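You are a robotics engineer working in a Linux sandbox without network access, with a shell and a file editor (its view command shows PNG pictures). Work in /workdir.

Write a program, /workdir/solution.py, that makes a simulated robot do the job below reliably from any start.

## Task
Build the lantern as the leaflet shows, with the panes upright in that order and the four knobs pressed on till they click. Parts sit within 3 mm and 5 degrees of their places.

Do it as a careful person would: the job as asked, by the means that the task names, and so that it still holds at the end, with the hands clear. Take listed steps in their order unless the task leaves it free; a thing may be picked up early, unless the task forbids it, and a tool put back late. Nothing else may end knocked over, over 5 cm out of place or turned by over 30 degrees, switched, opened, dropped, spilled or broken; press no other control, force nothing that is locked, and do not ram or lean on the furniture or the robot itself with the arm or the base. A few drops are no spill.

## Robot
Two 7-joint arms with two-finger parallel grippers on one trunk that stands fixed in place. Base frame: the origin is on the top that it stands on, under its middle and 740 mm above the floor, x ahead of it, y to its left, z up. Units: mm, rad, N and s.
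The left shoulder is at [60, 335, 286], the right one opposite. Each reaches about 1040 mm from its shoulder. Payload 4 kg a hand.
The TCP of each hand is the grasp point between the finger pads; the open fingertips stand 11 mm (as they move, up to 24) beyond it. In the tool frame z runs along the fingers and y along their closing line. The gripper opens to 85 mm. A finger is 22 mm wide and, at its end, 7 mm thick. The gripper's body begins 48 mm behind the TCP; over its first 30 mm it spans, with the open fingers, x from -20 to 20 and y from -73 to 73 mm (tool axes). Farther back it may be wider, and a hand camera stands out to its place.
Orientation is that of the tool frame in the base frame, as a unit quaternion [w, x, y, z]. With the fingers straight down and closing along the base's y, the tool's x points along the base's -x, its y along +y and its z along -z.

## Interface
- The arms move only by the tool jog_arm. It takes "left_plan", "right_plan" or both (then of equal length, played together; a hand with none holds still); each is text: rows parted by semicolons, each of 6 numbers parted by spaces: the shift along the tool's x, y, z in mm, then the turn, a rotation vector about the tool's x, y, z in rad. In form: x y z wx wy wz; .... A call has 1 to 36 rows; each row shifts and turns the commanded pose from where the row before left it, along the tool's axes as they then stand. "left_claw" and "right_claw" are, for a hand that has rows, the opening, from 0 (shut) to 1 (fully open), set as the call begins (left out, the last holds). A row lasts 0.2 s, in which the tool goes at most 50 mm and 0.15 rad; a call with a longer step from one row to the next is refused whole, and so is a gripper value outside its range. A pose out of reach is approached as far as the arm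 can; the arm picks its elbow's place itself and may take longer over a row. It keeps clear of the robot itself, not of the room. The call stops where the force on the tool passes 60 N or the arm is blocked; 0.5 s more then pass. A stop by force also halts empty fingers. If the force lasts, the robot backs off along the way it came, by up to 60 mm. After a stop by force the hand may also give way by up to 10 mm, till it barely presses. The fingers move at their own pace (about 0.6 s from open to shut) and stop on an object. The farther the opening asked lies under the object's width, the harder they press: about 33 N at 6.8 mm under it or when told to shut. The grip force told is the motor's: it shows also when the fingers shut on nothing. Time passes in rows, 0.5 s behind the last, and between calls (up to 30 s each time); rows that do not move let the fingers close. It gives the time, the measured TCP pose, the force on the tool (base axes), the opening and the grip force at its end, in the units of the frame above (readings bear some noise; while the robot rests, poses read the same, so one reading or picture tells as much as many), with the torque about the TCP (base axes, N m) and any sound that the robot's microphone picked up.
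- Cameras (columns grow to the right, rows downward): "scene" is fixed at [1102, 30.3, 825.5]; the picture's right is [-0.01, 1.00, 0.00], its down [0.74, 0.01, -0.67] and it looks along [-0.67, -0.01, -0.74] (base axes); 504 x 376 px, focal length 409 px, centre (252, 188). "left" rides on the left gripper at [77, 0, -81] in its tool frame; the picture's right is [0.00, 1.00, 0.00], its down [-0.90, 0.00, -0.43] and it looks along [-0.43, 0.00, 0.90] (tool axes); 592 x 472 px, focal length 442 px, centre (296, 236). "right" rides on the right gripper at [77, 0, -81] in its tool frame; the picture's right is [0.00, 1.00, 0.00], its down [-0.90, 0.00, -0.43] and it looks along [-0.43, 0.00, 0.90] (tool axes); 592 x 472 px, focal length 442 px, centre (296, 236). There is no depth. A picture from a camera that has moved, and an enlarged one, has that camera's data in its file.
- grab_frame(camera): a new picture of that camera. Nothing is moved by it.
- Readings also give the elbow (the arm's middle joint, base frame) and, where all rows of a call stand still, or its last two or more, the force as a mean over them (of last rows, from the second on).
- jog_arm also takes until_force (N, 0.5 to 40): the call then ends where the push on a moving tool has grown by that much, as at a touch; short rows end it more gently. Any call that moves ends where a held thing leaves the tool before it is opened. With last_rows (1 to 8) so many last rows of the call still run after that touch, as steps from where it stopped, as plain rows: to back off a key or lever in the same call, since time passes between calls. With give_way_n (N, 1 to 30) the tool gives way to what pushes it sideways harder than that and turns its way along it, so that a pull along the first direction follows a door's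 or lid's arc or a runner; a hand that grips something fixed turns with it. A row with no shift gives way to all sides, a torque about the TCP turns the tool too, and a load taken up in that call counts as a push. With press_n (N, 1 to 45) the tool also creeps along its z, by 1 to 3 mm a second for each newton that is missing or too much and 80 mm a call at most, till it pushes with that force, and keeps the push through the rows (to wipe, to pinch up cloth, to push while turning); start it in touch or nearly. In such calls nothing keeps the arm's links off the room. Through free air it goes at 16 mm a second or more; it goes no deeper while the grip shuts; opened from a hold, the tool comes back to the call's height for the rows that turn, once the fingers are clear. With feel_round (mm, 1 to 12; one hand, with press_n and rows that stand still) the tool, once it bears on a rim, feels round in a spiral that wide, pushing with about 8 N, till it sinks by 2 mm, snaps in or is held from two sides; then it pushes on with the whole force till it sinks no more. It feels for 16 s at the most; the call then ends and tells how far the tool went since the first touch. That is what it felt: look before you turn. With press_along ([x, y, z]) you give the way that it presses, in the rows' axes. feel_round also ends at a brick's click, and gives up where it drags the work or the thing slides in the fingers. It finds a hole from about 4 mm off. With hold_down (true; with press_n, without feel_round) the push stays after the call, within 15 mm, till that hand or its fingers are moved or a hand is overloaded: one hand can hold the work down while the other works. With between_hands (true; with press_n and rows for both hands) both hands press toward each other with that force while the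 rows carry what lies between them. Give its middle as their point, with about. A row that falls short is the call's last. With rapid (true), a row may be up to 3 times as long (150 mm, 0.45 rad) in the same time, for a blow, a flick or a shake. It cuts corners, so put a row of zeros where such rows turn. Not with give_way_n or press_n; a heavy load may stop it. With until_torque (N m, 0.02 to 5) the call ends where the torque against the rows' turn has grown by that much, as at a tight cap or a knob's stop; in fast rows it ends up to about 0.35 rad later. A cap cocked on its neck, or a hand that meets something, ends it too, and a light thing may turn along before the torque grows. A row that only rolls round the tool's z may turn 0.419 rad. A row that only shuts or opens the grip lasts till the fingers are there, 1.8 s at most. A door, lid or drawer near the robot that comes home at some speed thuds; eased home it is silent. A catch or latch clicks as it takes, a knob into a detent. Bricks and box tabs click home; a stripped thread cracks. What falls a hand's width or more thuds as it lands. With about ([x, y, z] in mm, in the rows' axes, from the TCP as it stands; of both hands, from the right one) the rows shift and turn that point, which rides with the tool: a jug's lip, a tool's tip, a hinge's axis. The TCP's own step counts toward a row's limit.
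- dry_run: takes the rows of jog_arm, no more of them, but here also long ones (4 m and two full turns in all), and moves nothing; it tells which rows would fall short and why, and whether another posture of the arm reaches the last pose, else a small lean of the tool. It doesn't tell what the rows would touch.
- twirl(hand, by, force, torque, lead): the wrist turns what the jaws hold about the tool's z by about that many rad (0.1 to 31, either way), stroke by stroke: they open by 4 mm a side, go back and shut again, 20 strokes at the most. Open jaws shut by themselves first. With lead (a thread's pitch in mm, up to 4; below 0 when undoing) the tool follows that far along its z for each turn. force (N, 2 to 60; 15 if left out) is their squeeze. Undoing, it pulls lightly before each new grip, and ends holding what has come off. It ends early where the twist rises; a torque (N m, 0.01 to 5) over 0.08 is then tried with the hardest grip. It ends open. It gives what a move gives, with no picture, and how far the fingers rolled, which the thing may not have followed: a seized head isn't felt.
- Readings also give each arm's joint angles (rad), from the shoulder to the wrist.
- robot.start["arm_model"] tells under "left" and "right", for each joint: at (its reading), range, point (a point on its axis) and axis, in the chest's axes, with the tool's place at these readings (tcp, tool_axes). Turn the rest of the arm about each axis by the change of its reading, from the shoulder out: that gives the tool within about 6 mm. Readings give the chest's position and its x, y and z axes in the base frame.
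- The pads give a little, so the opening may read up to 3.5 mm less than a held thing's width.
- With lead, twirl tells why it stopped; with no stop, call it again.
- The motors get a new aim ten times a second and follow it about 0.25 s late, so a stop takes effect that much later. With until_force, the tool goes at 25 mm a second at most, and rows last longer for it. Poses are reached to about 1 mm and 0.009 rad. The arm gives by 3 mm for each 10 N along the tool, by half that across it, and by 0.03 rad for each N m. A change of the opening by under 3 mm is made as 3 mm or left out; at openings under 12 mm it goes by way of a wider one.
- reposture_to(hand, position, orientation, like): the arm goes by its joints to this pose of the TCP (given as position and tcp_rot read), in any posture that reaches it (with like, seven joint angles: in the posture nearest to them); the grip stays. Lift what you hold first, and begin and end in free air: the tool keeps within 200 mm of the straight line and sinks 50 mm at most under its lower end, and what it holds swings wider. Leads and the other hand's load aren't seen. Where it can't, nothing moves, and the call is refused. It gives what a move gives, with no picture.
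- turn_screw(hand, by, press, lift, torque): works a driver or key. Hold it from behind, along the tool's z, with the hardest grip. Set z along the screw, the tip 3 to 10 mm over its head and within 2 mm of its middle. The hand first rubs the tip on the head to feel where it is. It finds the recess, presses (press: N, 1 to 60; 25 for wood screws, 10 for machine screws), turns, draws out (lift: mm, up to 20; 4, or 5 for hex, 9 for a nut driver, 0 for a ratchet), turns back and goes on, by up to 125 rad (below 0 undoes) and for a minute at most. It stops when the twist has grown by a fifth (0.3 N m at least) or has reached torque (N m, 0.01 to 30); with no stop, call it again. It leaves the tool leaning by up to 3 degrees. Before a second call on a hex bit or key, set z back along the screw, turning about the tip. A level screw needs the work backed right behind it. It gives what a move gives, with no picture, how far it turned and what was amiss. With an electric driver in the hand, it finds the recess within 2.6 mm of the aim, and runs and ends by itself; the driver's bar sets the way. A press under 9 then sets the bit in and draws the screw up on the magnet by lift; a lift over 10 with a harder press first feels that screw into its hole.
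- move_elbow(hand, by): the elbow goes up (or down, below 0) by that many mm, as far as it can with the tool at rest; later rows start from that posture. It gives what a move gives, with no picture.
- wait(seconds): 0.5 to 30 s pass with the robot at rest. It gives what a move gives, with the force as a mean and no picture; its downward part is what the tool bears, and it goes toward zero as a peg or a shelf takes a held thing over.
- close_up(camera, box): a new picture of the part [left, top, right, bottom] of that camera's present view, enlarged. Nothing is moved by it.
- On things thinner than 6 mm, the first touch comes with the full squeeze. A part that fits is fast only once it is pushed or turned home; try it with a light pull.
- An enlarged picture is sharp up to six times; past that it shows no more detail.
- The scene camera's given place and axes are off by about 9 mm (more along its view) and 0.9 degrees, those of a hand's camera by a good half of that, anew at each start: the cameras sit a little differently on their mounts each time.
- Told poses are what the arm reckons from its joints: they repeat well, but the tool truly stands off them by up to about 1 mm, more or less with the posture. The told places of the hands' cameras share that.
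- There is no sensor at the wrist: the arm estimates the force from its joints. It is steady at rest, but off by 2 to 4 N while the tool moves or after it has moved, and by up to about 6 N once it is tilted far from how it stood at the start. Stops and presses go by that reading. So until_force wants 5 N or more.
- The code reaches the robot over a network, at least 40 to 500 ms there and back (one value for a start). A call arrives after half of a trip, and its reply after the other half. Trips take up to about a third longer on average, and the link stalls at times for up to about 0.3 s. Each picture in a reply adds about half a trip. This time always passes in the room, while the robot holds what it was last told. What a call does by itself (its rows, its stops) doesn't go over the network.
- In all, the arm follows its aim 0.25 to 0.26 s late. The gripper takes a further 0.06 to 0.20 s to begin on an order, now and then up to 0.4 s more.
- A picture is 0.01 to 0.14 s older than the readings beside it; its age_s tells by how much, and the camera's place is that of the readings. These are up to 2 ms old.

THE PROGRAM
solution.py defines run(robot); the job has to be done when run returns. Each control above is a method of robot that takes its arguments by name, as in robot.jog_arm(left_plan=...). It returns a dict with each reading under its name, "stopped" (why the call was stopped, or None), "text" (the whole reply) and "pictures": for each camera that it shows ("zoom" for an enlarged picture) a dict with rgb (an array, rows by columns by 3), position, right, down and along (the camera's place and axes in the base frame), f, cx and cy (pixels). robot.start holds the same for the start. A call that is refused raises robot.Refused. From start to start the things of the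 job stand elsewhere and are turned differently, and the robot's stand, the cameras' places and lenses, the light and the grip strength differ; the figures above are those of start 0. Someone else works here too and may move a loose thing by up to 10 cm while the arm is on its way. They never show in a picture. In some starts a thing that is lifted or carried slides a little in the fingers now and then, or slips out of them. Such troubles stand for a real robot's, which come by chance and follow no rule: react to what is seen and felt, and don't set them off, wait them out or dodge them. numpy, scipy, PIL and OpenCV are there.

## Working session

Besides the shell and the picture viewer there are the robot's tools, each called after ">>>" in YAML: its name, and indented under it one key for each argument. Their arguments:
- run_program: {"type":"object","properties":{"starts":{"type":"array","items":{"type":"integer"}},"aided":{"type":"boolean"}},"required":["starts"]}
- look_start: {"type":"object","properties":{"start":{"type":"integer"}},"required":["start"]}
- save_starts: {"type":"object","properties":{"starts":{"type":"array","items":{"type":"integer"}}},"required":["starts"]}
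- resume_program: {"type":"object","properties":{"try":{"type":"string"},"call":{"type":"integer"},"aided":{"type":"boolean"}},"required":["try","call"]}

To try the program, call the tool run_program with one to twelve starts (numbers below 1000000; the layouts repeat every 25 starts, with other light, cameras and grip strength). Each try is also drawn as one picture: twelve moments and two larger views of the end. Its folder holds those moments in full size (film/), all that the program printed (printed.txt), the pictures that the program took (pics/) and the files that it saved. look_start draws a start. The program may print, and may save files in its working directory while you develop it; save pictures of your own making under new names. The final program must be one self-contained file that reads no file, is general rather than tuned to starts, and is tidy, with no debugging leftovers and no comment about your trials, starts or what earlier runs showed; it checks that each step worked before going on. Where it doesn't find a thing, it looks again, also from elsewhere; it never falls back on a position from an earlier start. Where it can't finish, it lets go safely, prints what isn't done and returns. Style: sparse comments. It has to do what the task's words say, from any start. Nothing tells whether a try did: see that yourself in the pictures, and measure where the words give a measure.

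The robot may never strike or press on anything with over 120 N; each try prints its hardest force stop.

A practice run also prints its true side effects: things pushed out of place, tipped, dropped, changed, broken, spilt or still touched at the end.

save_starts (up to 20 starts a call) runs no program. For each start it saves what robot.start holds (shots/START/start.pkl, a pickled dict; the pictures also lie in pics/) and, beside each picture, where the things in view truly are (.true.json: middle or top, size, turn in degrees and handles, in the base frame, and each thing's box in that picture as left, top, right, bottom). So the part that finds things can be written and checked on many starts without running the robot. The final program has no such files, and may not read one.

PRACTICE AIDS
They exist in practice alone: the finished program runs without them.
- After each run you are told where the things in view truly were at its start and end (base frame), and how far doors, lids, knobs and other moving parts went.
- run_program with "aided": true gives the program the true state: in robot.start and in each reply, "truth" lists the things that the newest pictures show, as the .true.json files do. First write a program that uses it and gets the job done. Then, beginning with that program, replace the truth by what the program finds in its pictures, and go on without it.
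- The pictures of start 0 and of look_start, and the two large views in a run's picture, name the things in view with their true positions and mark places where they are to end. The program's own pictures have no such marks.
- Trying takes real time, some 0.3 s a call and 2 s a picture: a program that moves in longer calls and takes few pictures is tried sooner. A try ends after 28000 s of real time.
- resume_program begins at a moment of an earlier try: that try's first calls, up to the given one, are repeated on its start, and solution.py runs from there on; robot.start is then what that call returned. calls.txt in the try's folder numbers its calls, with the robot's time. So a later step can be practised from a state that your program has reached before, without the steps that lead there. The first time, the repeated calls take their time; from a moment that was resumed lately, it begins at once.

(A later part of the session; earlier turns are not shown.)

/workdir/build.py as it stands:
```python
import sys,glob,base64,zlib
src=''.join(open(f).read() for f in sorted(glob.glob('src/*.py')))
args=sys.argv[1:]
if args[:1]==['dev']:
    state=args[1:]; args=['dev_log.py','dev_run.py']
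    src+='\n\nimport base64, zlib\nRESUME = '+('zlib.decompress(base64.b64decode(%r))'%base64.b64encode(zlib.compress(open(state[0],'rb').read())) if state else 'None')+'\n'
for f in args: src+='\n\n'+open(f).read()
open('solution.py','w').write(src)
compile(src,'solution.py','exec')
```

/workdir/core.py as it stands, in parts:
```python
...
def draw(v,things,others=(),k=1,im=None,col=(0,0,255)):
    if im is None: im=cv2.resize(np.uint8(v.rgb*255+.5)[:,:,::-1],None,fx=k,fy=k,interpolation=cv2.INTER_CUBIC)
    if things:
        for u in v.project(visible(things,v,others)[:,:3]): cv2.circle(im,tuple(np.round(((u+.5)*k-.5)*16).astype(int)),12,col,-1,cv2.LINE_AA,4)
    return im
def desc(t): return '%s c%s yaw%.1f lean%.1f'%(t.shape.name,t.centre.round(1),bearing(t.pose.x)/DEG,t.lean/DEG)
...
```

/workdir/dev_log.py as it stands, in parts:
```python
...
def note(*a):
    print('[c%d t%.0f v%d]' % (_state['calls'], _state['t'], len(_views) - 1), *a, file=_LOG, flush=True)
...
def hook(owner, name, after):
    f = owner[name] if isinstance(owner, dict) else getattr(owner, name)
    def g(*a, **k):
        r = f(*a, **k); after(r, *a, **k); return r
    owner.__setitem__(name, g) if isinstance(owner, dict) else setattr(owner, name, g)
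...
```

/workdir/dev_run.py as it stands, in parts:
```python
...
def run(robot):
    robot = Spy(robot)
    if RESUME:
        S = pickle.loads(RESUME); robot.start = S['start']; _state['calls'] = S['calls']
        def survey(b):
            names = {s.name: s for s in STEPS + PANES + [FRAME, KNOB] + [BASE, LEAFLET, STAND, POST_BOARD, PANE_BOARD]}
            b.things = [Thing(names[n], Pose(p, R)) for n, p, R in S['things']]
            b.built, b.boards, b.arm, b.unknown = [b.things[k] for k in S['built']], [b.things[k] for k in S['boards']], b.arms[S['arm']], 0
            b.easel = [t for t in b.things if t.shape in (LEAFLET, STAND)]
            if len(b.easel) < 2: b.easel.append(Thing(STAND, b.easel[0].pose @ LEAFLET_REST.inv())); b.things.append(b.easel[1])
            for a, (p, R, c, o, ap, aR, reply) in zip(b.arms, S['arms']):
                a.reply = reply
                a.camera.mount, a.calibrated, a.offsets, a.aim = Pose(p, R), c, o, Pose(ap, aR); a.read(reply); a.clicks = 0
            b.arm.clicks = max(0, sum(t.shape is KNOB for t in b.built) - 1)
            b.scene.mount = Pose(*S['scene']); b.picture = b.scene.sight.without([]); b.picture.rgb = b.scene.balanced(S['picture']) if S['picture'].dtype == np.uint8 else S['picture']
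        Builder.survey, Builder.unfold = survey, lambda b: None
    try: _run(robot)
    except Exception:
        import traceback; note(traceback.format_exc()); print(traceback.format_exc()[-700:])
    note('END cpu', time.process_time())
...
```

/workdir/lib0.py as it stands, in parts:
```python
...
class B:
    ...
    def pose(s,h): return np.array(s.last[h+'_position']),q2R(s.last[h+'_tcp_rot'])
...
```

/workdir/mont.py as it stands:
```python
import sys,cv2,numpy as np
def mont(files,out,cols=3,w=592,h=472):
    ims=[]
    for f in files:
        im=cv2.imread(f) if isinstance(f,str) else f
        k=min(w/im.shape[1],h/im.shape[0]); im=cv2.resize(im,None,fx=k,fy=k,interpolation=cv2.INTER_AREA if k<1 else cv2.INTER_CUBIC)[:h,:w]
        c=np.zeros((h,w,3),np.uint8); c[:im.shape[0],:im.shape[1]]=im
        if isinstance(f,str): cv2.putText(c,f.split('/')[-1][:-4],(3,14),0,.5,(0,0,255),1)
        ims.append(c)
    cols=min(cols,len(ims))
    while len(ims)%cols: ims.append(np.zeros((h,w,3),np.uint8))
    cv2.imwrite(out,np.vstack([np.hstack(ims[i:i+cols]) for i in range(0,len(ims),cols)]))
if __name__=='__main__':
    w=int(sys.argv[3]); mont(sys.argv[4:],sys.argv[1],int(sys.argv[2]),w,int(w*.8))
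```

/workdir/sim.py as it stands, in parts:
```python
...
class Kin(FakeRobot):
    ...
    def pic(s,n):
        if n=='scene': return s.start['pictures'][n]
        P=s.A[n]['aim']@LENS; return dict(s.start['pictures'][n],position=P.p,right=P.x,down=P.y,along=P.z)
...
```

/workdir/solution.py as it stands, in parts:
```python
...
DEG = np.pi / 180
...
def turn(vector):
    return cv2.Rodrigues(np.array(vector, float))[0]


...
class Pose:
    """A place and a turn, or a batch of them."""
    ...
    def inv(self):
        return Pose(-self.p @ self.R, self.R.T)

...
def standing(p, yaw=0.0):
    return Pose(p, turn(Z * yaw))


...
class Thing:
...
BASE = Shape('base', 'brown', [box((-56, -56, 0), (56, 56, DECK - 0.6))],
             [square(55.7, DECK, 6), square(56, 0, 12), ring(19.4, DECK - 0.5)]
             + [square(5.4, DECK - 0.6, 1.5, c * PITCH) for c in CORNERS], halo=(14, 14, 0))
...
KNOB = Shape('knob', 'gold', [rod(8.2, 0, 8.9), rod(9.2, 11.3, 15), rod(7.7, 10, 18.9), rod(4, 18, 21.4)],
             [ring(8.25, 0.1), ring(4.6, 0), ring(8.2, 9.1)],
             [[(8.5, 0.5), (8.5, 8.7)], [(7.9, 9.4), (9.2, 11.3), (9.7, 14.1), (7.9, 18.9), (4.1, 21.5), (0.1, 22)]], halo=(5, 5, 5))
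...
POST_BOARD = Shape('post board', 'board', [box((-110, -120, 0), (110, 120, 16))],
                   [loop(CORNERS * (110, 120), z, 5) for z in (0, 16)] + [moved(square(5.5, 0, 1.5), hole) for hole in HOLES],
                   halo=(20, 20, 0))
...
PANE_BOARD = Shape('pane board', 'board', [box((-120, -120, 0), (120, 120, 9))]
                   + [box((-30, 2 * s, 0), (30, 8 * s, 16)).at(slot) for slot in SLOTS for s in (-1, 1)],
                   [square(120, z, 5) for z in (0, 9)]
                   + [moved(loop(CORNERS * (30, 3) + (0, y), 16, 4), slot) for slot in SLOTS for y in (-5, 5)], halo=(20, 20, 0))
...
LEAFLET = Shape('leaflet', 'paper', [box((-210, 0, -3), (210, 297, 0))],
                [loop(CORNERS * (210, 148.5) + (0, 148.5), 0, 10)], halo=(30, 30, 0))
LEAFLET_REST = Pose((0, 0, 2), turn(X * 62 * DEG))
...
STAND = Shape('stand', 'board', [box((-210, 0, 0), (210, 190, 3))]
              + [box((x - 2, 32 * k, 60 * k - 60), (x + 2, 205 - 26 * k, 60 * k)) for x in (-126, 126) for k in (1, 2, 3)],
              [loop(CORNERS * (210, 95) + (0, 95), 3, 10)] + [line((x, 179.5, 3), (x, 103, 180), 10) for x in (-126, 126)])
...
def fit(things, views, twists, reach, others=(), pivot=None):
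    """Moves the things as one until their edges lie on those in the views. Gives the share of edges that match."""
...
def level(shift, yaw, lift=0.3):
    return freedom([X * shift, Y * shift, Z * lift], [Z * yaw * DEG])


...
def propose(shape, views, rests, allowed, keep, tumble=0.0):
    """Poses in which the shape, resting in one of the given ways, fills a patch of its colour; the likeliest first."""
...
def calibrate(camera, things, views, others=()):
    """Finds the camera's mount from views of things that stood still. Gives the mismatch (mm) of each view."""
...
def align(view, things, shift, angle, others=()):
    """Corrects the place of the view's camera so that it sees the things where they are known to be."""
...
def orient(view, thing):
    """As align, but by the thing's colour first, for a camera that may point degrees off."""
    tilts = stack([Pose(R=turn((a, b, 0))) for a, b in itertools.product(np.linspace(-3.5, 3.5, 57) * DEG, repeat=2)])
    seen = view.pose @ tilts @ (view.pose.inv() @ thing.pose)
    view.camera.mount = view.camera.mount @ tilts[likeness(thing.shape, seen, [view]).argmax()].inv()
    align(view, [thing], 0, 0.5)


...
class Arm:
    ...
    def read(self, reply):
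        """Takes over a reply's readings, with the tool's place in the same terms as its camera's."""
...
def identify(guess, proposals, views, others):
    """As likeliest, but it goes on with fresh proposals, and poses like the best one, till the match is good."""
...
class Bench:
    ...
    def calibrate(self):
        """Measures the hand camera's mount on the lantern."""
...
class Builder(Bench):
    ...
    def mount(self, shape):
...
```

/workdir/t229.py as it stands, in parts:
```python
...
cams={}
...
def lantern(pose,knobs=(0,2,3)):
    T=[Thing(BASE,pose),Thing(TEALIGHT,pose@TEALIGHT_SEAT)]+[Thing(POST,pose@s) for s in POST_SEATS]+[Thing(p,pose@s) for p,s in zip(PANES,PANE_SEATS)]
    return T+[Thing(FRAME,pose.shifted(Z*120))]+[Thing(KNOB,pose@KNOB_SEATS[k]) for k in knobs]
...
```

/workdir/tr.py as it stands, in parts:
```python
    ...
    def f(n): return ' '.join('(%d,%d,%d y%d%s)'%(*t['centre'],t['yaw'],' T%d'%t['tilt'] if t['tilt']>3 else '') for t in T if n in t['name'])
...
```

View /workdir/v/a.png

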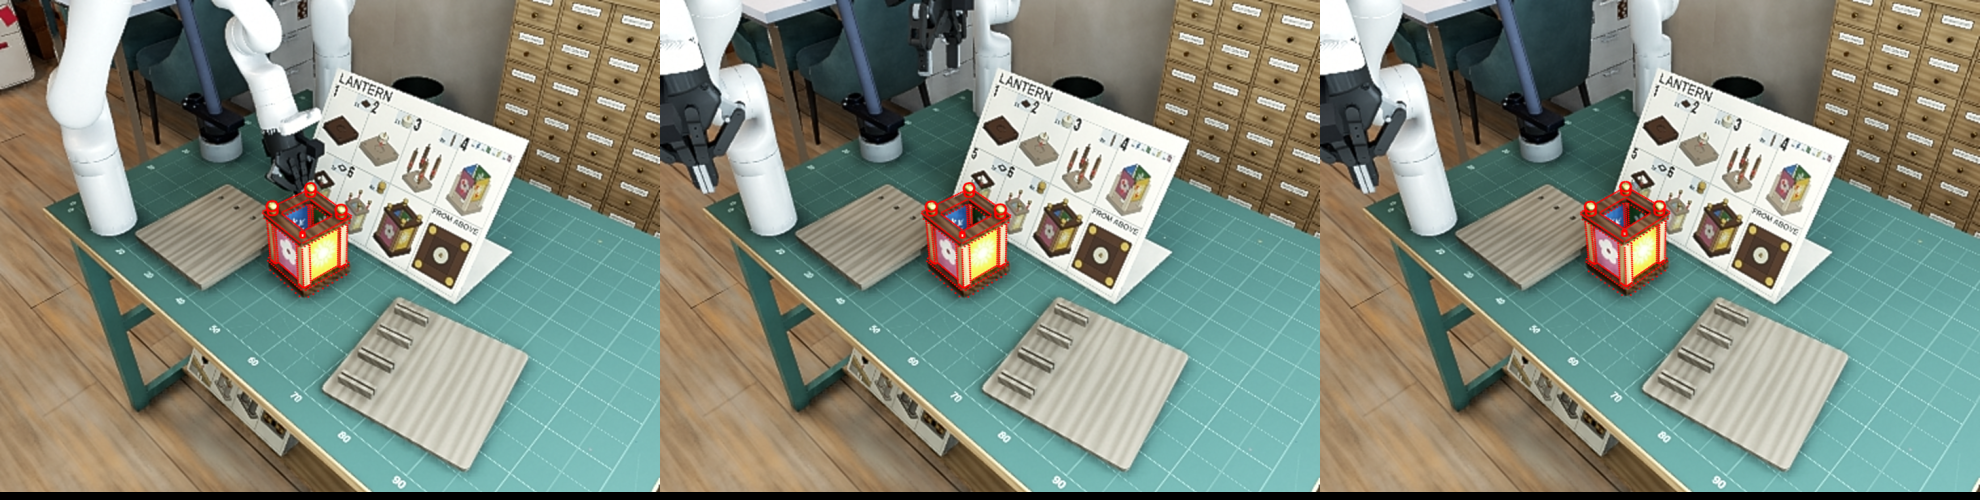

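```bash
cd /workdir && cat pm.py; python3 pm.py 042_start229 5 330 768 853; cat core.py | head -60
```

```text
# pm.py rundir cols width first last [step] -> v/a.png montage of the program's own pictures
import sys,glob,cv2,json,numpy as np
from mont import mont
d,cols,w,a,b=sys.argv[1],*map(int,sys.argv[2:6]); step=int(sys.argv[6]) if len(sys.argv)>6 else 1
F=sorted(glob.glob(f'runs/{d}/pics/*.png'),key=lambda f:int(f.split('/')[-1].split('_')[0])); ims=[]
for f in [f for f in F if a<=int(f.split('/')[-1].split('_')[0])<=b][::step]:
    im=cv2.imread(f); j=json.load(open(f[:-3]+'json'))
    cv2.putText(im,f.split('/')[-1][:-4]+' '+str(np.round(j['position']).astype(int)),(3,28),0,.9,(255,0,255),2); ims.append(im)
mont(ims,'v/a.png',cols,w,int(w*.8)); print(len(ims))
24
import glob,pickle,sys
for _f in sorted(glob.glob('/workdir/src/*.py')): exec(compile(open(_f).read(),_f,'exec'))
np.set_printoptions(suppress=True,linewidth=200,precision=2)
from mont import mont
class Cam0(Camera):
    def __init__(s,name): s.name=name; s.mount=Pose(); s.casts=[]
def load_view(f,cams):
    d=pickle.load(open(f,'rb')); cam=cams.setdefault(d['cam'],Cam0(d['cam']))
    d['pic']['rgb']=cv2.imdecode(d['png'],1)
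    v=View(d['pic'],cam); v.blockers=[Solid(k,Pose(p,R),h) for k,p,R,h in d['blockers']]; v.info=d; v.mount=Pose(*d['mount']); return v
def load_run(n,start=None,which=None):
    run=glob.glob('/workdir/runs/%03d_*%s'%(n,'' if start is None else 'start%d'%start))[0]; cams={}
    V=[load_view(f,cams) for f in (sorted(glob.glob(run+'/view*.pkl')) if which is None else [run+'/view%03d.pkl'%i for i in which])]
    for v in V: v.camera.mount=v.mount
    return V
def draw(v,things,others=(),k=1,im=None,col=(0,0,255)):
    if im is None: im=cv2.resize(np.uint8(v.rgb*255+.5)[:,:,::-1],None,fx=k,fy=k,interpolation=cv2.INTER_CUBIC)
    if things:
        for u in v.project(visible(things,v,others)[:,:3]): cv2.circle(im,tuple(np.round(((u+.5)*k-.5)*16).astype(int)),12,col,-1,cv2.LINE_AA,4)
    return im
def desc(t): return '%s c%s yaw%.1f lean%.1f'%(t.shape.name,t.centre.round(1),bearing(t.pose.x)/DEG,t.lean/DEG)
def truths(V):
    out=[]
    for v in V:
        for t in v.info['truth'] or []:
            if not any(o['name']==t['name'] and o['centre']==t['centre'] for o in out): out.append(t)
    return out
def cal12(s):
    V=load_run(12,s); T=truths(V); t=[t for t in T if 'base' in t['name']][0]
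    b=Thing(BASE,standing(flat(t['centre']),t['yaw']*DEG))
    for _ in range(2): calibrate(V[1].camera,[b],V[7:12])
    return V,T,b
SHAPES={s.name:s for s in [BASE,POST,FRAME,TEALIGHT,KNOB,POST_BOARD,PANE_BOARD,POST_RACK,PANE_RACK,LEAFLET,STAND]+PANES}
def world(v):
    out=[]
    for n,p,R,built,held in v.info['extra']['things']:
        t=Thing(SHAPES[n],Pose(p,R)); t.built=built; t.held=held; out.append(t)
    return out
class FakeRobot:
    class Refused(Exception): pass
    def __init__(s,start): s.start=pickle.load(open('/workdir/shots/%d/start.pkl'%start,'rb'))
def builder(n,s,i,shot=None):
    v=load_run(n,s,[i])[0]; b=Builder(FakeRobot(s%25 if shot is None else shot)); b.things=world(v); b.built=[t for t in b.things if t.built]; b.built.sort(key=lambda t:t.shape is not BASE)
    b.boards=[t for t in b.things if t.shape in (PANE_BOARD,POST_BOARD)]; b.easel=[t for t in b.things if t.shape in (LEAFLET,STAND)]; b.unknown=0; b.picture=load_run(n,s,[0])[0]
    for a in b.arms: a.aim=a.tool=b.home(a); a.joints=a.chain.posture(a.tool)
    return b
```

View /workdir/v/a.png

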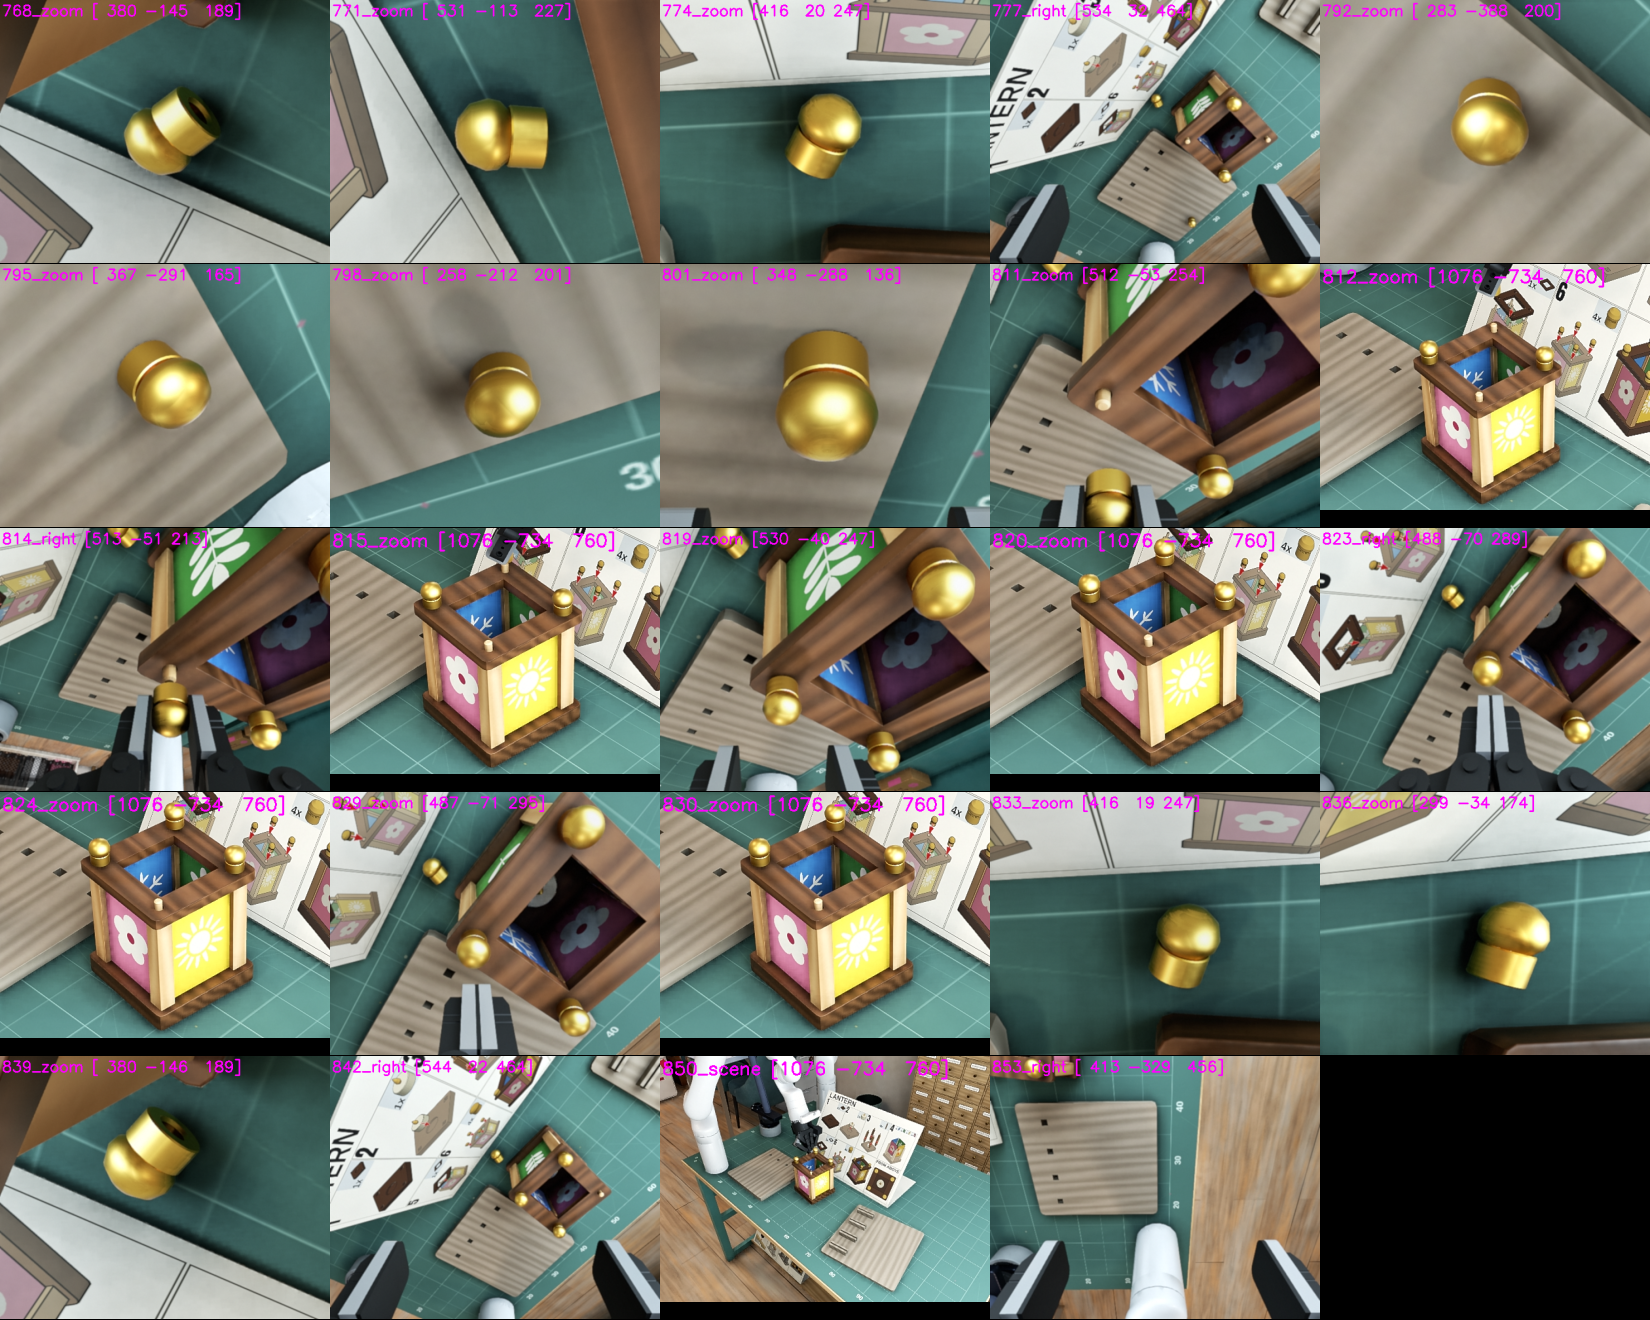

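```bash
cd /workdir && cat tr.py; grep -n "def orient" -A22 src/c_vision.py; grep -n "def align" -A16 src/c_vision.py; grep -n "class Camera" -A36 src/c_vision.py; cat tw.py | head; python3 - <<'EOF'
import json
T=json.load(open('shots/229/pics/000_scene.true.json'))
for t in (T if isinstance(T,list) else T['things']): print({k:t[k] for k in t if k not in('box',)})
EOF
```

```text
import json,pickle,numpy as np
def truth(s):
    out=[]
    for c in ('scene','left','right'):
        for t in json.load(open(f'shots/{s}/pics/000_{c}.true.json'))['things']:
            if not any(o['name']==t['name'] and o['centre']==t['centre'] for o in out): out.append(t)
    return out
if __name__=='__main__':
  for s in range(27):
    T=truth(s)
    def f(n): return ' '.join('(%d,%d,%d y%d%s)'%(*t['centre'],t['yaw'],' T%d'%t['tilt'] if t['tilt']>3 else '') for t in T if n in t['name'])
    P=[t for t in T if 'post' in t['name']]
    print(s,'base',f('base'),'tea',f('tea'),'frame',f('frame'),'leafl',f('leaflet'),'\n   knobs',f('knob'),'\n   posts',P[0]['centre'][:2],P[-1]['centre'][:2],P[0]['yaw'],'sun',f('sun'),'leaf',f('leaf p'),[t['name'] for t in T if not any(k in t['name'] for k in('lantern','pane','tea'))])
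377:def orient(view, thing):
378-    """As align, but by the thing's colour first, for a camera that may point degrees off."""
379-    tilts = stack([Pose(R=turn((a, b, 0))) for a, b in itertools.product(np.linspace(-3.5, 3.5, 57) * DEG, repeat=2)])
380-    seen = view.pose @ tilts @ (view.pose.inv() @ thing.pose)
381-    view.camera.mount = view.camera.mount @ tilts[likeness(thing.shape, seen, [view]).argmax()].inv()
382-    align(view, [thing], 0, 0.5)
365:def align(view, things, shift, angle, others=()):
366-    """Corrects the place of the view's camera so that it sees the things where they are known to be."""
367-    eye, trial = view.pose, copies(things)
368-    reach = 2.5 * angle * DEG * norm(eye.p - things[0].centre)
369-    share = fit(trial, [view], freedom(turns=eye.R.T * angle * DEG), reach, others, eye.p)
370-    if shift:
371-        share = fit(trial, [view], loose(shift, shift / 20), 2 * shift, others)
372-    if share > 0.3:
373-        view.camera.mount = view.told.inv() @ things[0].pose @ trial[0].pose.inv() @ eye
374-    return share > 0.3
375-
376-
377-def orient(view, thing):
378-    """As align, but by the thing's colour first, for a camera that may point degrees off."""
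379-    tilts = stack([Pose(R=turn((a, b, 0))) for a, b in itertools.product(np.linspace(-3.5, 3.5, 57) * DEG, repeat=2)])
380-    seen = view.pose @ tilts @ (view.pose.inv() @ thing.pose)
381-    view.camera.mount = view.camera.mount @ tilts[likeness(thing.shape, seen, [view]).argmax()].inv()
23:class Camera:
24-    def __init__(self, robot, name):
25-        self.robot, self.name = robot, name
26-        self.mount = Pose()  # where it truly sits, relative to its told place
27-        self.casts = []
28-        self.sight = View(robot.start['pictures'][name], self)
29-
30-    def balanced(self, rgb):
31-        """The picture, from 0 to 1, less the camera's colour cast, which fades in the highlights."""
32-        rgb = np.float32(rgb) / 255
33-        coarse = cv2.resize(rgb, (100, 80), interpolation=cv2.INTER_AREA)
34-        h, s, v = cv2.split(cv2.cvtColor(coarse, cv2.COLOR_RGB2HSV))
35-        mat = coarse[(abs(h - 170) < 45) & (s > 0.1) & (v > 0.25)]
36-        if len(mat) > 1000:
37-            self.casts.append(np.median(mat / mat[:, 1:2], axis=0) / MAT)
38-        cast = np.median(self.casts or [1], axis=0)
39-        return np.float32(rgb / cast ** np.interp(rgb.min(2, keepdims=True), (0.75, 1), (0.75, 0))).clip(0, 1)
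40-
41-    def shoot(self, points=None, border=12.0):
42-        """A picture, enlarged to the points and a border (mm) round them if any are given."""
43-        sight = self.sight
44-        if points is not None:
45-            pixels = sight.project(points)
46-            pad = border * sight.f / norm(points.mean(0) - sight.pose.p)
47-            low, high = (pixels.min(0) - pad).clip(0, sight.size), (pixels.max(0) + pad).clip(0, sight.size)
48-            zoom = min(5.0, *(sight.size / np.maximum(high - low, 1)))
49-            if zoom > 1.15:
50-                half = sight.size / zoom / 2
51-                middle = np.clip((low + high) / 2, half, sight.size - half)
52-                reply = self.robot.close_up(camera=self.name, box=[int(v) for v in np.r_[middle - half, middle + half]])
53-                return View(reply['pictures']['zoom'], self)
54-        return View(self.robot.grab_frame(camera=self.name)['pictures'][self.name], self)
55-
56-
57-class View:
58-    def __init__(self, picture, camera):
59-        self.rgb, self.camera, self.f = camera.balanced(picture['rgb']), camera, picture['f']
from core import *
from tr import truth
import os
rows=[]
def leaflet(s):
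    for k in (s,s%25,s%25+1000,s%25+1025,s%25+25,s%25+50):
        if os.path.exists(f'shots/{k}'):
            for t in truth(k):
                if 'leaflet' in t['name']: return Thing(LEAFLET,standing(flat(t['centre']),t['yaw']*DEG)@Pose((0,-93,0))@LEAFLET_REST)
if __name__=='__main__':
{'name': 'lantern base', 'centre': [460.0, -156.0, 10.0], 'size': [112.0, 112.0, 20.0], 'yaw': -7.0, 'tilt': 0, 'foot_top_z': [0.0, 20.0]}
{'name': 'battery tealight', 'centre': [328.0, -223.0, 34.0], 'size': [37.0, 37.0, 35.0], 'yaw': -142.0, 'tilt': 0, 'foot_top_z': [16.0, 51.0]}
{'name': 'lantern post', 'centre': [172.0, -135.0, 69.0], 'size': [16.0, 16.0, 130.0], 'yaw': 0.0, 'tilt': 0, 'foot_top_z': [4.0, 134.0]}
{'name': 'lantern post', 'centre': [224.0, -135.0, 69.0], 'size': [16.0, 16.0, 130.0], 'yaw': 0.0, 'tilt': 0, 'foot_top_z': [4.0, 134.0]}
{'name': 'lantern post', 'centre': [276.0, -135.0, 69.0], 'size': [16.0, 16.0, 130.0], 'yaw': 0.0, 'tilt': 0, 'foot_top_z': [4.0, 134.0]}
{'name': 'lantern post', 'centre': [328.0, -135.0, 69.0], 'size': [16.0, 16.0, 130.0], 'yaw': 0.0, 'tilt': 0, 'foot_top_z': [4.0, 134.0]}
{'name': 'blossom pane', 'centre': [689.0, -186.0, 59.0], 'size': [75.0, 3.0, 99.0], 'yaw': 10.0, 'tilt': 2, 'foot_top_z': [9.0, 108.0]}
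{'name': 'sun pane', 'centre': [708.0, -301.0, 59.0], 'size': [75.0, 3.0, 99.0], 'yaw': 10.0, 'tilt': 2, 'foot_top_z': [9.0, 108.0]}
{'name': 'leaf pane', 'centre': [680.0, -129.0, 59.0], 'size': [75.0, 3.0, 99.0], 'yaw': 10.0, 'tilt': 2, 'foot_top_z': [9.0, 108.0]}
{'name': 'snowflake pane', 'centre': [699.0, -244.0, 59.0], 'size': [75.0, 3.0, 99.0], 'yaw': 10.0, 'tilt': 2, 'foot_top_z': [9.0, 108.0]}
{'name': 'lantern frame', 'centre': [905.0, -196.0, 12.0], 'size': [112.0, 112.0, 10.0], 'yaw': -32.0, 'tilt': 6, 'foot_top_z': [0.0, 25.0]}
{'name': 'lantern knob', 'centre': [173.0, -174.0, 27.0], 'size': [20.0, 20.0, 22.0], 'yaw': 123.0, 'tilt': 0, 'foot_top_z': [16.0, 38.0]}
{'name': 'lantern knob', 'centre': [226.0, -182.0, 27.0], 'size': [20.0, 20.0, 22.0], 'yaw': -38.0, 'tilt': 0, 'foot_top_z': [16.0, 38.0]}
{'name': 'lantern knob', 'centre': [265.0, -342.0, 11.0], 'size': [20.0, 20.0, 22.0], 'yaw': 48.0, 'tilt': 0, 'foot_top_z': [0.0, 22.0]}
{'name': 'lantern knob', 'centre': [224.0, -308.0, 27.0], 'size': [20.0, 20.0, 22.0], 'yaw': 20.0, 'tilt': 0, 'foot_top_z': [16.0, 38.0]}
{'name': 'lantern leaflet', 'centre': [500.0, 50.0, 133.0], 'size': [420.0, 193.0, 265.0], 'yaw': 0.0, 'tilt': 0, 'foot_top_z': [0.0, 265.0]}
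```

```bash
cd /workdir && cat > mk229.py <<'EOF'
from t229 import *
import sim
F=sorted((f.split('/')[-1][:-4] for f in glob.glob(f'runs/{D}/pics/*.png')),key=lambda f:int(f.split('_')[0]))
EOF
cat > mk229.py <<'EOF'
from t229 import *
F=sorted((f.split('/')[-1][:-4] for f in glob.glob(f'runs/{D}/pics/*.png')),key=lambda f:int(f.split('_')[0]))
base=Thing(BASE,standing(np.array([460,-156,0.]),-7*DEG)); V=[pic(D,f) for f in F[3:9]]
for _ in range(2): print(calibrate(cams['right'],[base],V))
sc=next(f for f in F if 'scene' in f); v=pic(D,sc); orient(v,base)
T=lantern(base.pose); w=pic(D,'842_right'); fit(T,[w],level(4,2),10); print(fit(T,[w],level(1,1),3),desc(T[0]))
pb=Thing(POST_BOARD,Pose((250,-210,0))); qb=Thing(PANE_BOARD,standing(np.array([694,-215,0.]),10*DEG)@Pose(X*75))
L=Thing(LEAFLET,Pose((500,50-93,0))@LEAFLET_REST); E=[L,Thing(STAND,L.pose@LEAFLET_REST.inv())]
V=[pic(D,n) for n in ('833_zoom','836_zoom','839_zoom')]; P=propose(KNOB,V,[Pose(Z*9,turn(X*1.5))],lambda p:p[:,0]>0,2,1.5)
k,s=identify(P[0],lambda n:[],V,[]); print(desc(k),s)
align(v,[base,pb,qb,L],4,0.2)
things=T+[qb,pb]+E+[k]
start=pickle.load(open('shots/229/start.pkl','rb'))
S=dict(things=[(t.shape.name,t.pose.p,t.pose.R) for t in things],built=list(range(len(T))),boards=[len(T),len(T)+1],arm=0,
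  arms=[(cams['right'].mount.p,cams['right'].mount.R,True,None,None,None,None),(np.zeros(3),np.eye(3),False,None,None,None,None)],
  scene=(cams['scene'].mount.p,cams['scene'].mount.R),picture=np.ascontiguousarray(cv2.imread(f'runs/{D}/pics/{sc}.png')[:,:,::-1]),start=start,calls=772)
pickle.dump(S,open('v/state229.pkl','wb'))
mont([draw(w,things,k=2),draw(pic(D,'850_scene'),things,k=2)],'v/a.png',2,900,700)
EOF
python3 mk229.py
python3 - <<'EOF'
s=open('dev_run.py').read()
s=s.replace("S = pickle.loads(RESUME); robot.start","S = pickle.loads(RESUME); now = robot.start; robot.start")
s=s.replace("""                a.reply = reply
""","""                if reply is None:
                    a.camera.mount, a.calibrated = Pose(p, R), c; a.read(now); a.aim = a.tool; a.clicks = 0; continue
                a.reply = reply
""")
s=s.replace("b.arm.clicks = max(0, sum(t.shape is KNOB for t in b.built) - 1)","b.arm.clicks = max(0, sum(t.shape is KNOB for t in b.built) - (reply is not None))")
s+='''hook(Builder, 'make_room', lambda r, b, p: note('MADE ROOM', desc(b.built[0])))
hook(Bench, 'relocate', lambda r, b: note('RELOCATED', desc(b.built[0])))
hook(Builder, 'touch_down', lambda r, b, a, t, d: note('touch down', r, t.p, t.z, a.tool.p))
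'''
open('dev_run.py','w').write(s)
EOF
python3 build.py dev v/state229.pkl; echo "PATIENCE = 1800.0" >> solution.py; ls -la solution.py
```

```text
[16.77  4.8   2.59  2.59  2.85  5.39]
[16.76  4.8   2.59  2.59  2.84  5.38]
0.471371591091156 base c[ 462.7 -156.3    9.5] yaw-6.9 lean0.0
knob c[419.  -67.9   8.5] yaw143.1 lean80.5 0.45034554600715637
-rw-r--r-- 1 agent agent 2633908 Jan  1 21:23 solution.py
```

View /workdir/v/a.png

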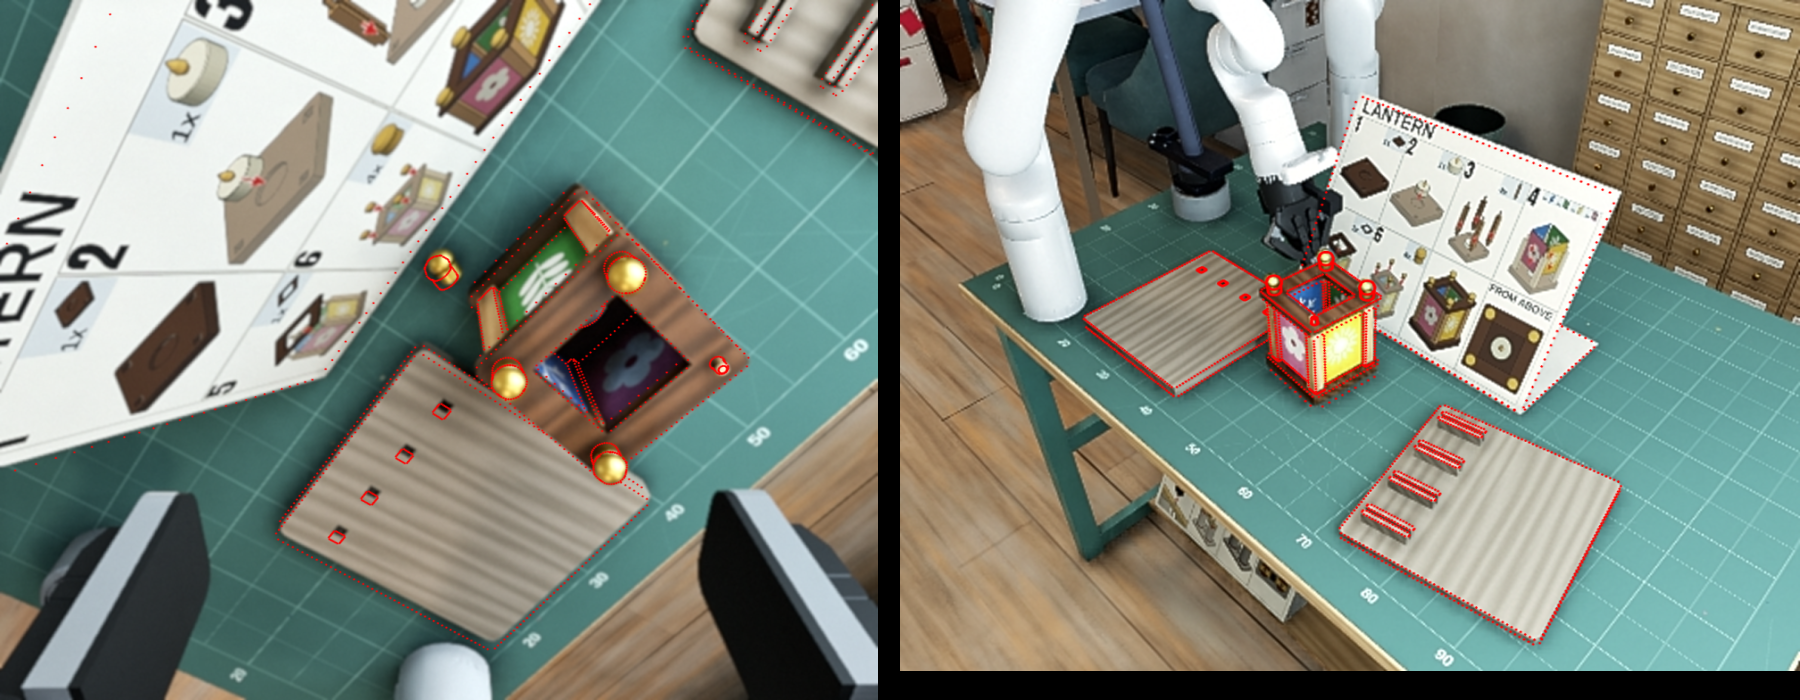

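```bash
cd /workdir; python3 pm.py 042_start229 6 280 0 60; grep -n "^def calibrate" -A32 src/c_vision.py; grep -n "^def locate" -A14 src/c_vision.py
```

```text
16
340:def calibrate(camera, things, views, others=()):
341-    """Finds the camera's mount from views of things that stood still. Gives the mismatch (mm) of each view."""
342-    first = things[0].pose
343-    seen = []
344-    for view in views:
345-        trial, share = locate(things, view, others)
346-        if share > 0.45:
347-            edges = visible(trial, view, others)[:, :3]
348-            seen.append((view, trial[0].pose.local(edges), view.project(edges)))
349-    if len(seen) < 4:
350-        return None
351-
352-    def misses(x):
353-        camera.mount = Pose().twisted(x[:6])
354-        pose = first.twisted(np.r_[x[6:8], -first.p[2], 0, 0, x[8]])
355-        return pose, [(v.project(pose @ p) - pixels).ravel() * norm(v.pose.p - pose.p) / v.f / len(p) ** 0.5
356-                      for v, p, pixels in seen]
357-
358-    doubt = np.r_[[5] * 3, [0.01] * 3, 50, 50, 1]
359-    x = least_squares(lambda x: np.concatenate(misses(x)[1] + [0.1 * x / doubt]), np.zeros(9), x_scale=doubt).x
360-    pose, left = misses(x)
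361-    displace(things, pose @ first.inv())
362-    return np.array([norm(miss) for miss in left])
363-
364-
365-def align(view, things, shift, angle, others=()):
366-    """Corrects the place of the view's camera so that it sees the things where they are known to be."""
367-    eye, trial = view.pose, copies(things)
368-    reach = 2.5 * angle * DEG * norm(eye.p - things[0].centre)
369-    share = fit(trial, [view], freedom(turns=eye.R.T * angle * DEG), reach, others, eye.p)
370-    if shift:
371-        share = fit(trial, [view], loose(shift, shift / 20), 2 * shift, others)
372-    if share > 0.3:
327:def locate(things, view, others=()):
328-    """Fits copies of the things to a view whose camera may sit well off its told place. Gives them and the match."""
329-    best = (things, 0.0)
330-    for scatter in (0, 5, 5, 8, 8, 8, 12, 12, 12, 12, 16, 16):
331-        trial = copies(things, Pose(rng.normal(0, scatter, 3)))
332-        fit(trial, [view], level(6, 2, 7), 14, others)
333-        fit(trial, [view], loose(2, 0.5), 4, others)
334-        best = max(best, (trial, fit(trial, [view], loose(1, 0.5), 2, others)), key=lambda result: result[1])
335-        if best[1] > 0.65:
336-            break
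337-    return best
338-
339-
340-def calibrate(camera, things, views, others=()):
341-    """Finds the camera's mount from views of things that stood still. Gives the mismatch (mm) of each view."""
```

View /workdir/v/a.png

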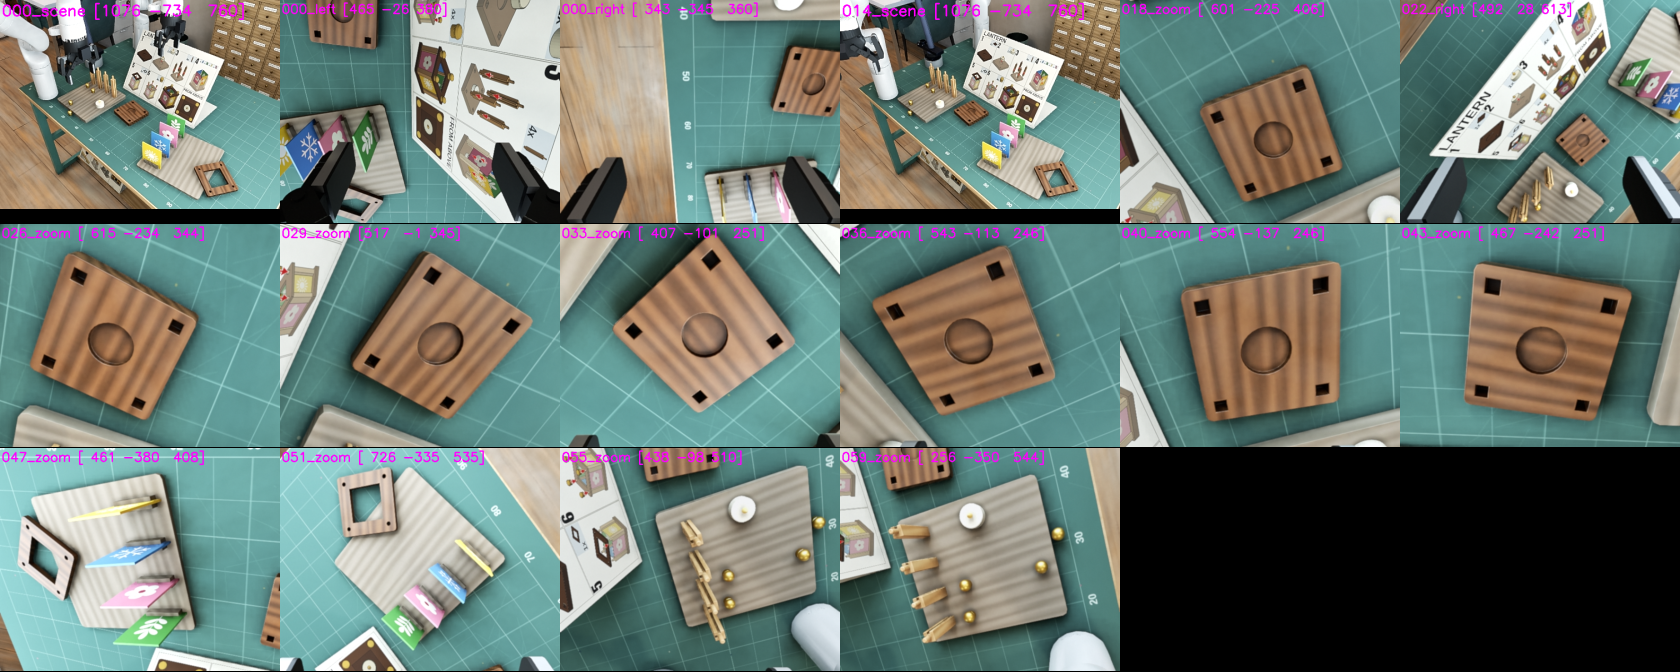

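```bash
cd /workdir && sed -i 's/F\[3:9\]/F[6:12]/; s/sc=next(f for f in F if .scene. in f)/sc="014_scene"/' mk229.py && python3 mk229.py && python3 build.py dev v/state229.pkl; echo "PATIENCE = 1800.0" >> solution.py
```

```text
[0.28 0.21 0.07 0.17 0.18 0.14]
[0.28 0.23 0.07 0.18 0.18 0.14]
0.5312095880508423 base c[ 459.1 -156.5    9.4] yaw-6.8 lean0.0
knob c[419.2 -68.6   9.8] yaw164.1 lean81.8 0.6784964799880981
```

>>> resume_program:
  try: "042_start229"
  call: 772
  aided: false

```text
start 229: the program ran to its end; ended at 1426 s after 55 calls; force stops 10, the hardest at 81 N; side effects: none; picture: runs/044_start229/film.png
truly, at the start (base frame, mm): lantern base middle [460.0, -156.0, 10.0], turned -7.0 degrees; battery tealight middle [328.0, -223.0, 34.0], turned -142.0 degrees; lantern post middle [172.0, -135.0, 69.0], turned 0.0 degrees; lantern post middle [224.0, -135.0, 69.0], turned 0.0 degrees; lantern post middle [276.0, -135.0, 69.0], turned 0.0 degrees; lantern post middle [328.0, -135.0, 69.0], turned 0.0 degrees; blossom pane middle [689.0, -186.0, 59.0], turned 10.0 degrees; sun pane middle [708.0, -301.0, 59.0], turned 10.0 degrees; leaf pane middle [680.0, -129.0, 59.0], turned 10.0 degrees; snowflake pane middle [699.0, -244.0, 59.0], turned 10.0 degrees; lantern frame middle [905.0, -196.0, 12.0], turned -32.0 degrees; lantern knob middle [173.0, -174.0, 27.0], turned 123.0 degrees; lantern knob middle [226.0, -182.0, 27.0], turned -38.0 degrees; lantern knob middle [265.0, -342.0, 11.0], turned 48.0 degrees; lantern knob middle [224.0, -308.0, 27.0], turned 20.0 degrees; lantern leaflet middle [500.0, 50.0, 133.0], turned 0.0 degrees
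truly, at the end (base frame, mm): lantern base middle [409.0, -70.0, 10.0], turned 20.0 degrees; battery tealight middle [409.0, -70.0, 33.0], turned -118.0 degrees; lantern post middle [463.0, -96.0, 73.0], turned 110.0 degrees; lantern post middle [434.0, -16.0, 73.0], turned -160.0 degrees; lantern post middle [355.0, -45.0, 73.0], turned -70.0 degrees; lantern post middle [383.0, -124.0, 73.0], turned 20.0 degrees; blossom pane middle [423.0, -110.0, 70.0], turned 19.0 degrees; sun pane middle [448.0, -56.0, 70.0], turned 110.0 degrees; leaf pane middle [394.0, -30.0, 70.0], turned 19.0 degrees; snowflake pane middle [369.0, -85.0, 70.0], turned 110.0 degrees; lantern frame middle [846.0, -223.0, 14.0], turned -24.0 degrees; lantern knob middle [172.0, -175.0, 27.0], turned 123.0 degrees; lantern knob middle [225.0, -183.0, 27.0], turned -38.0 degrees; lantern knob middle [265.0, -342.0, 11.0], turned 48.0 degrees
Not done: the right arm did not arrive (stopped in row 2 (right hand): the force on the tool passed its limit at 70 N (the readings are from after the stop); the commanded pose is now the measured one). Still to be mounted: knob.
```

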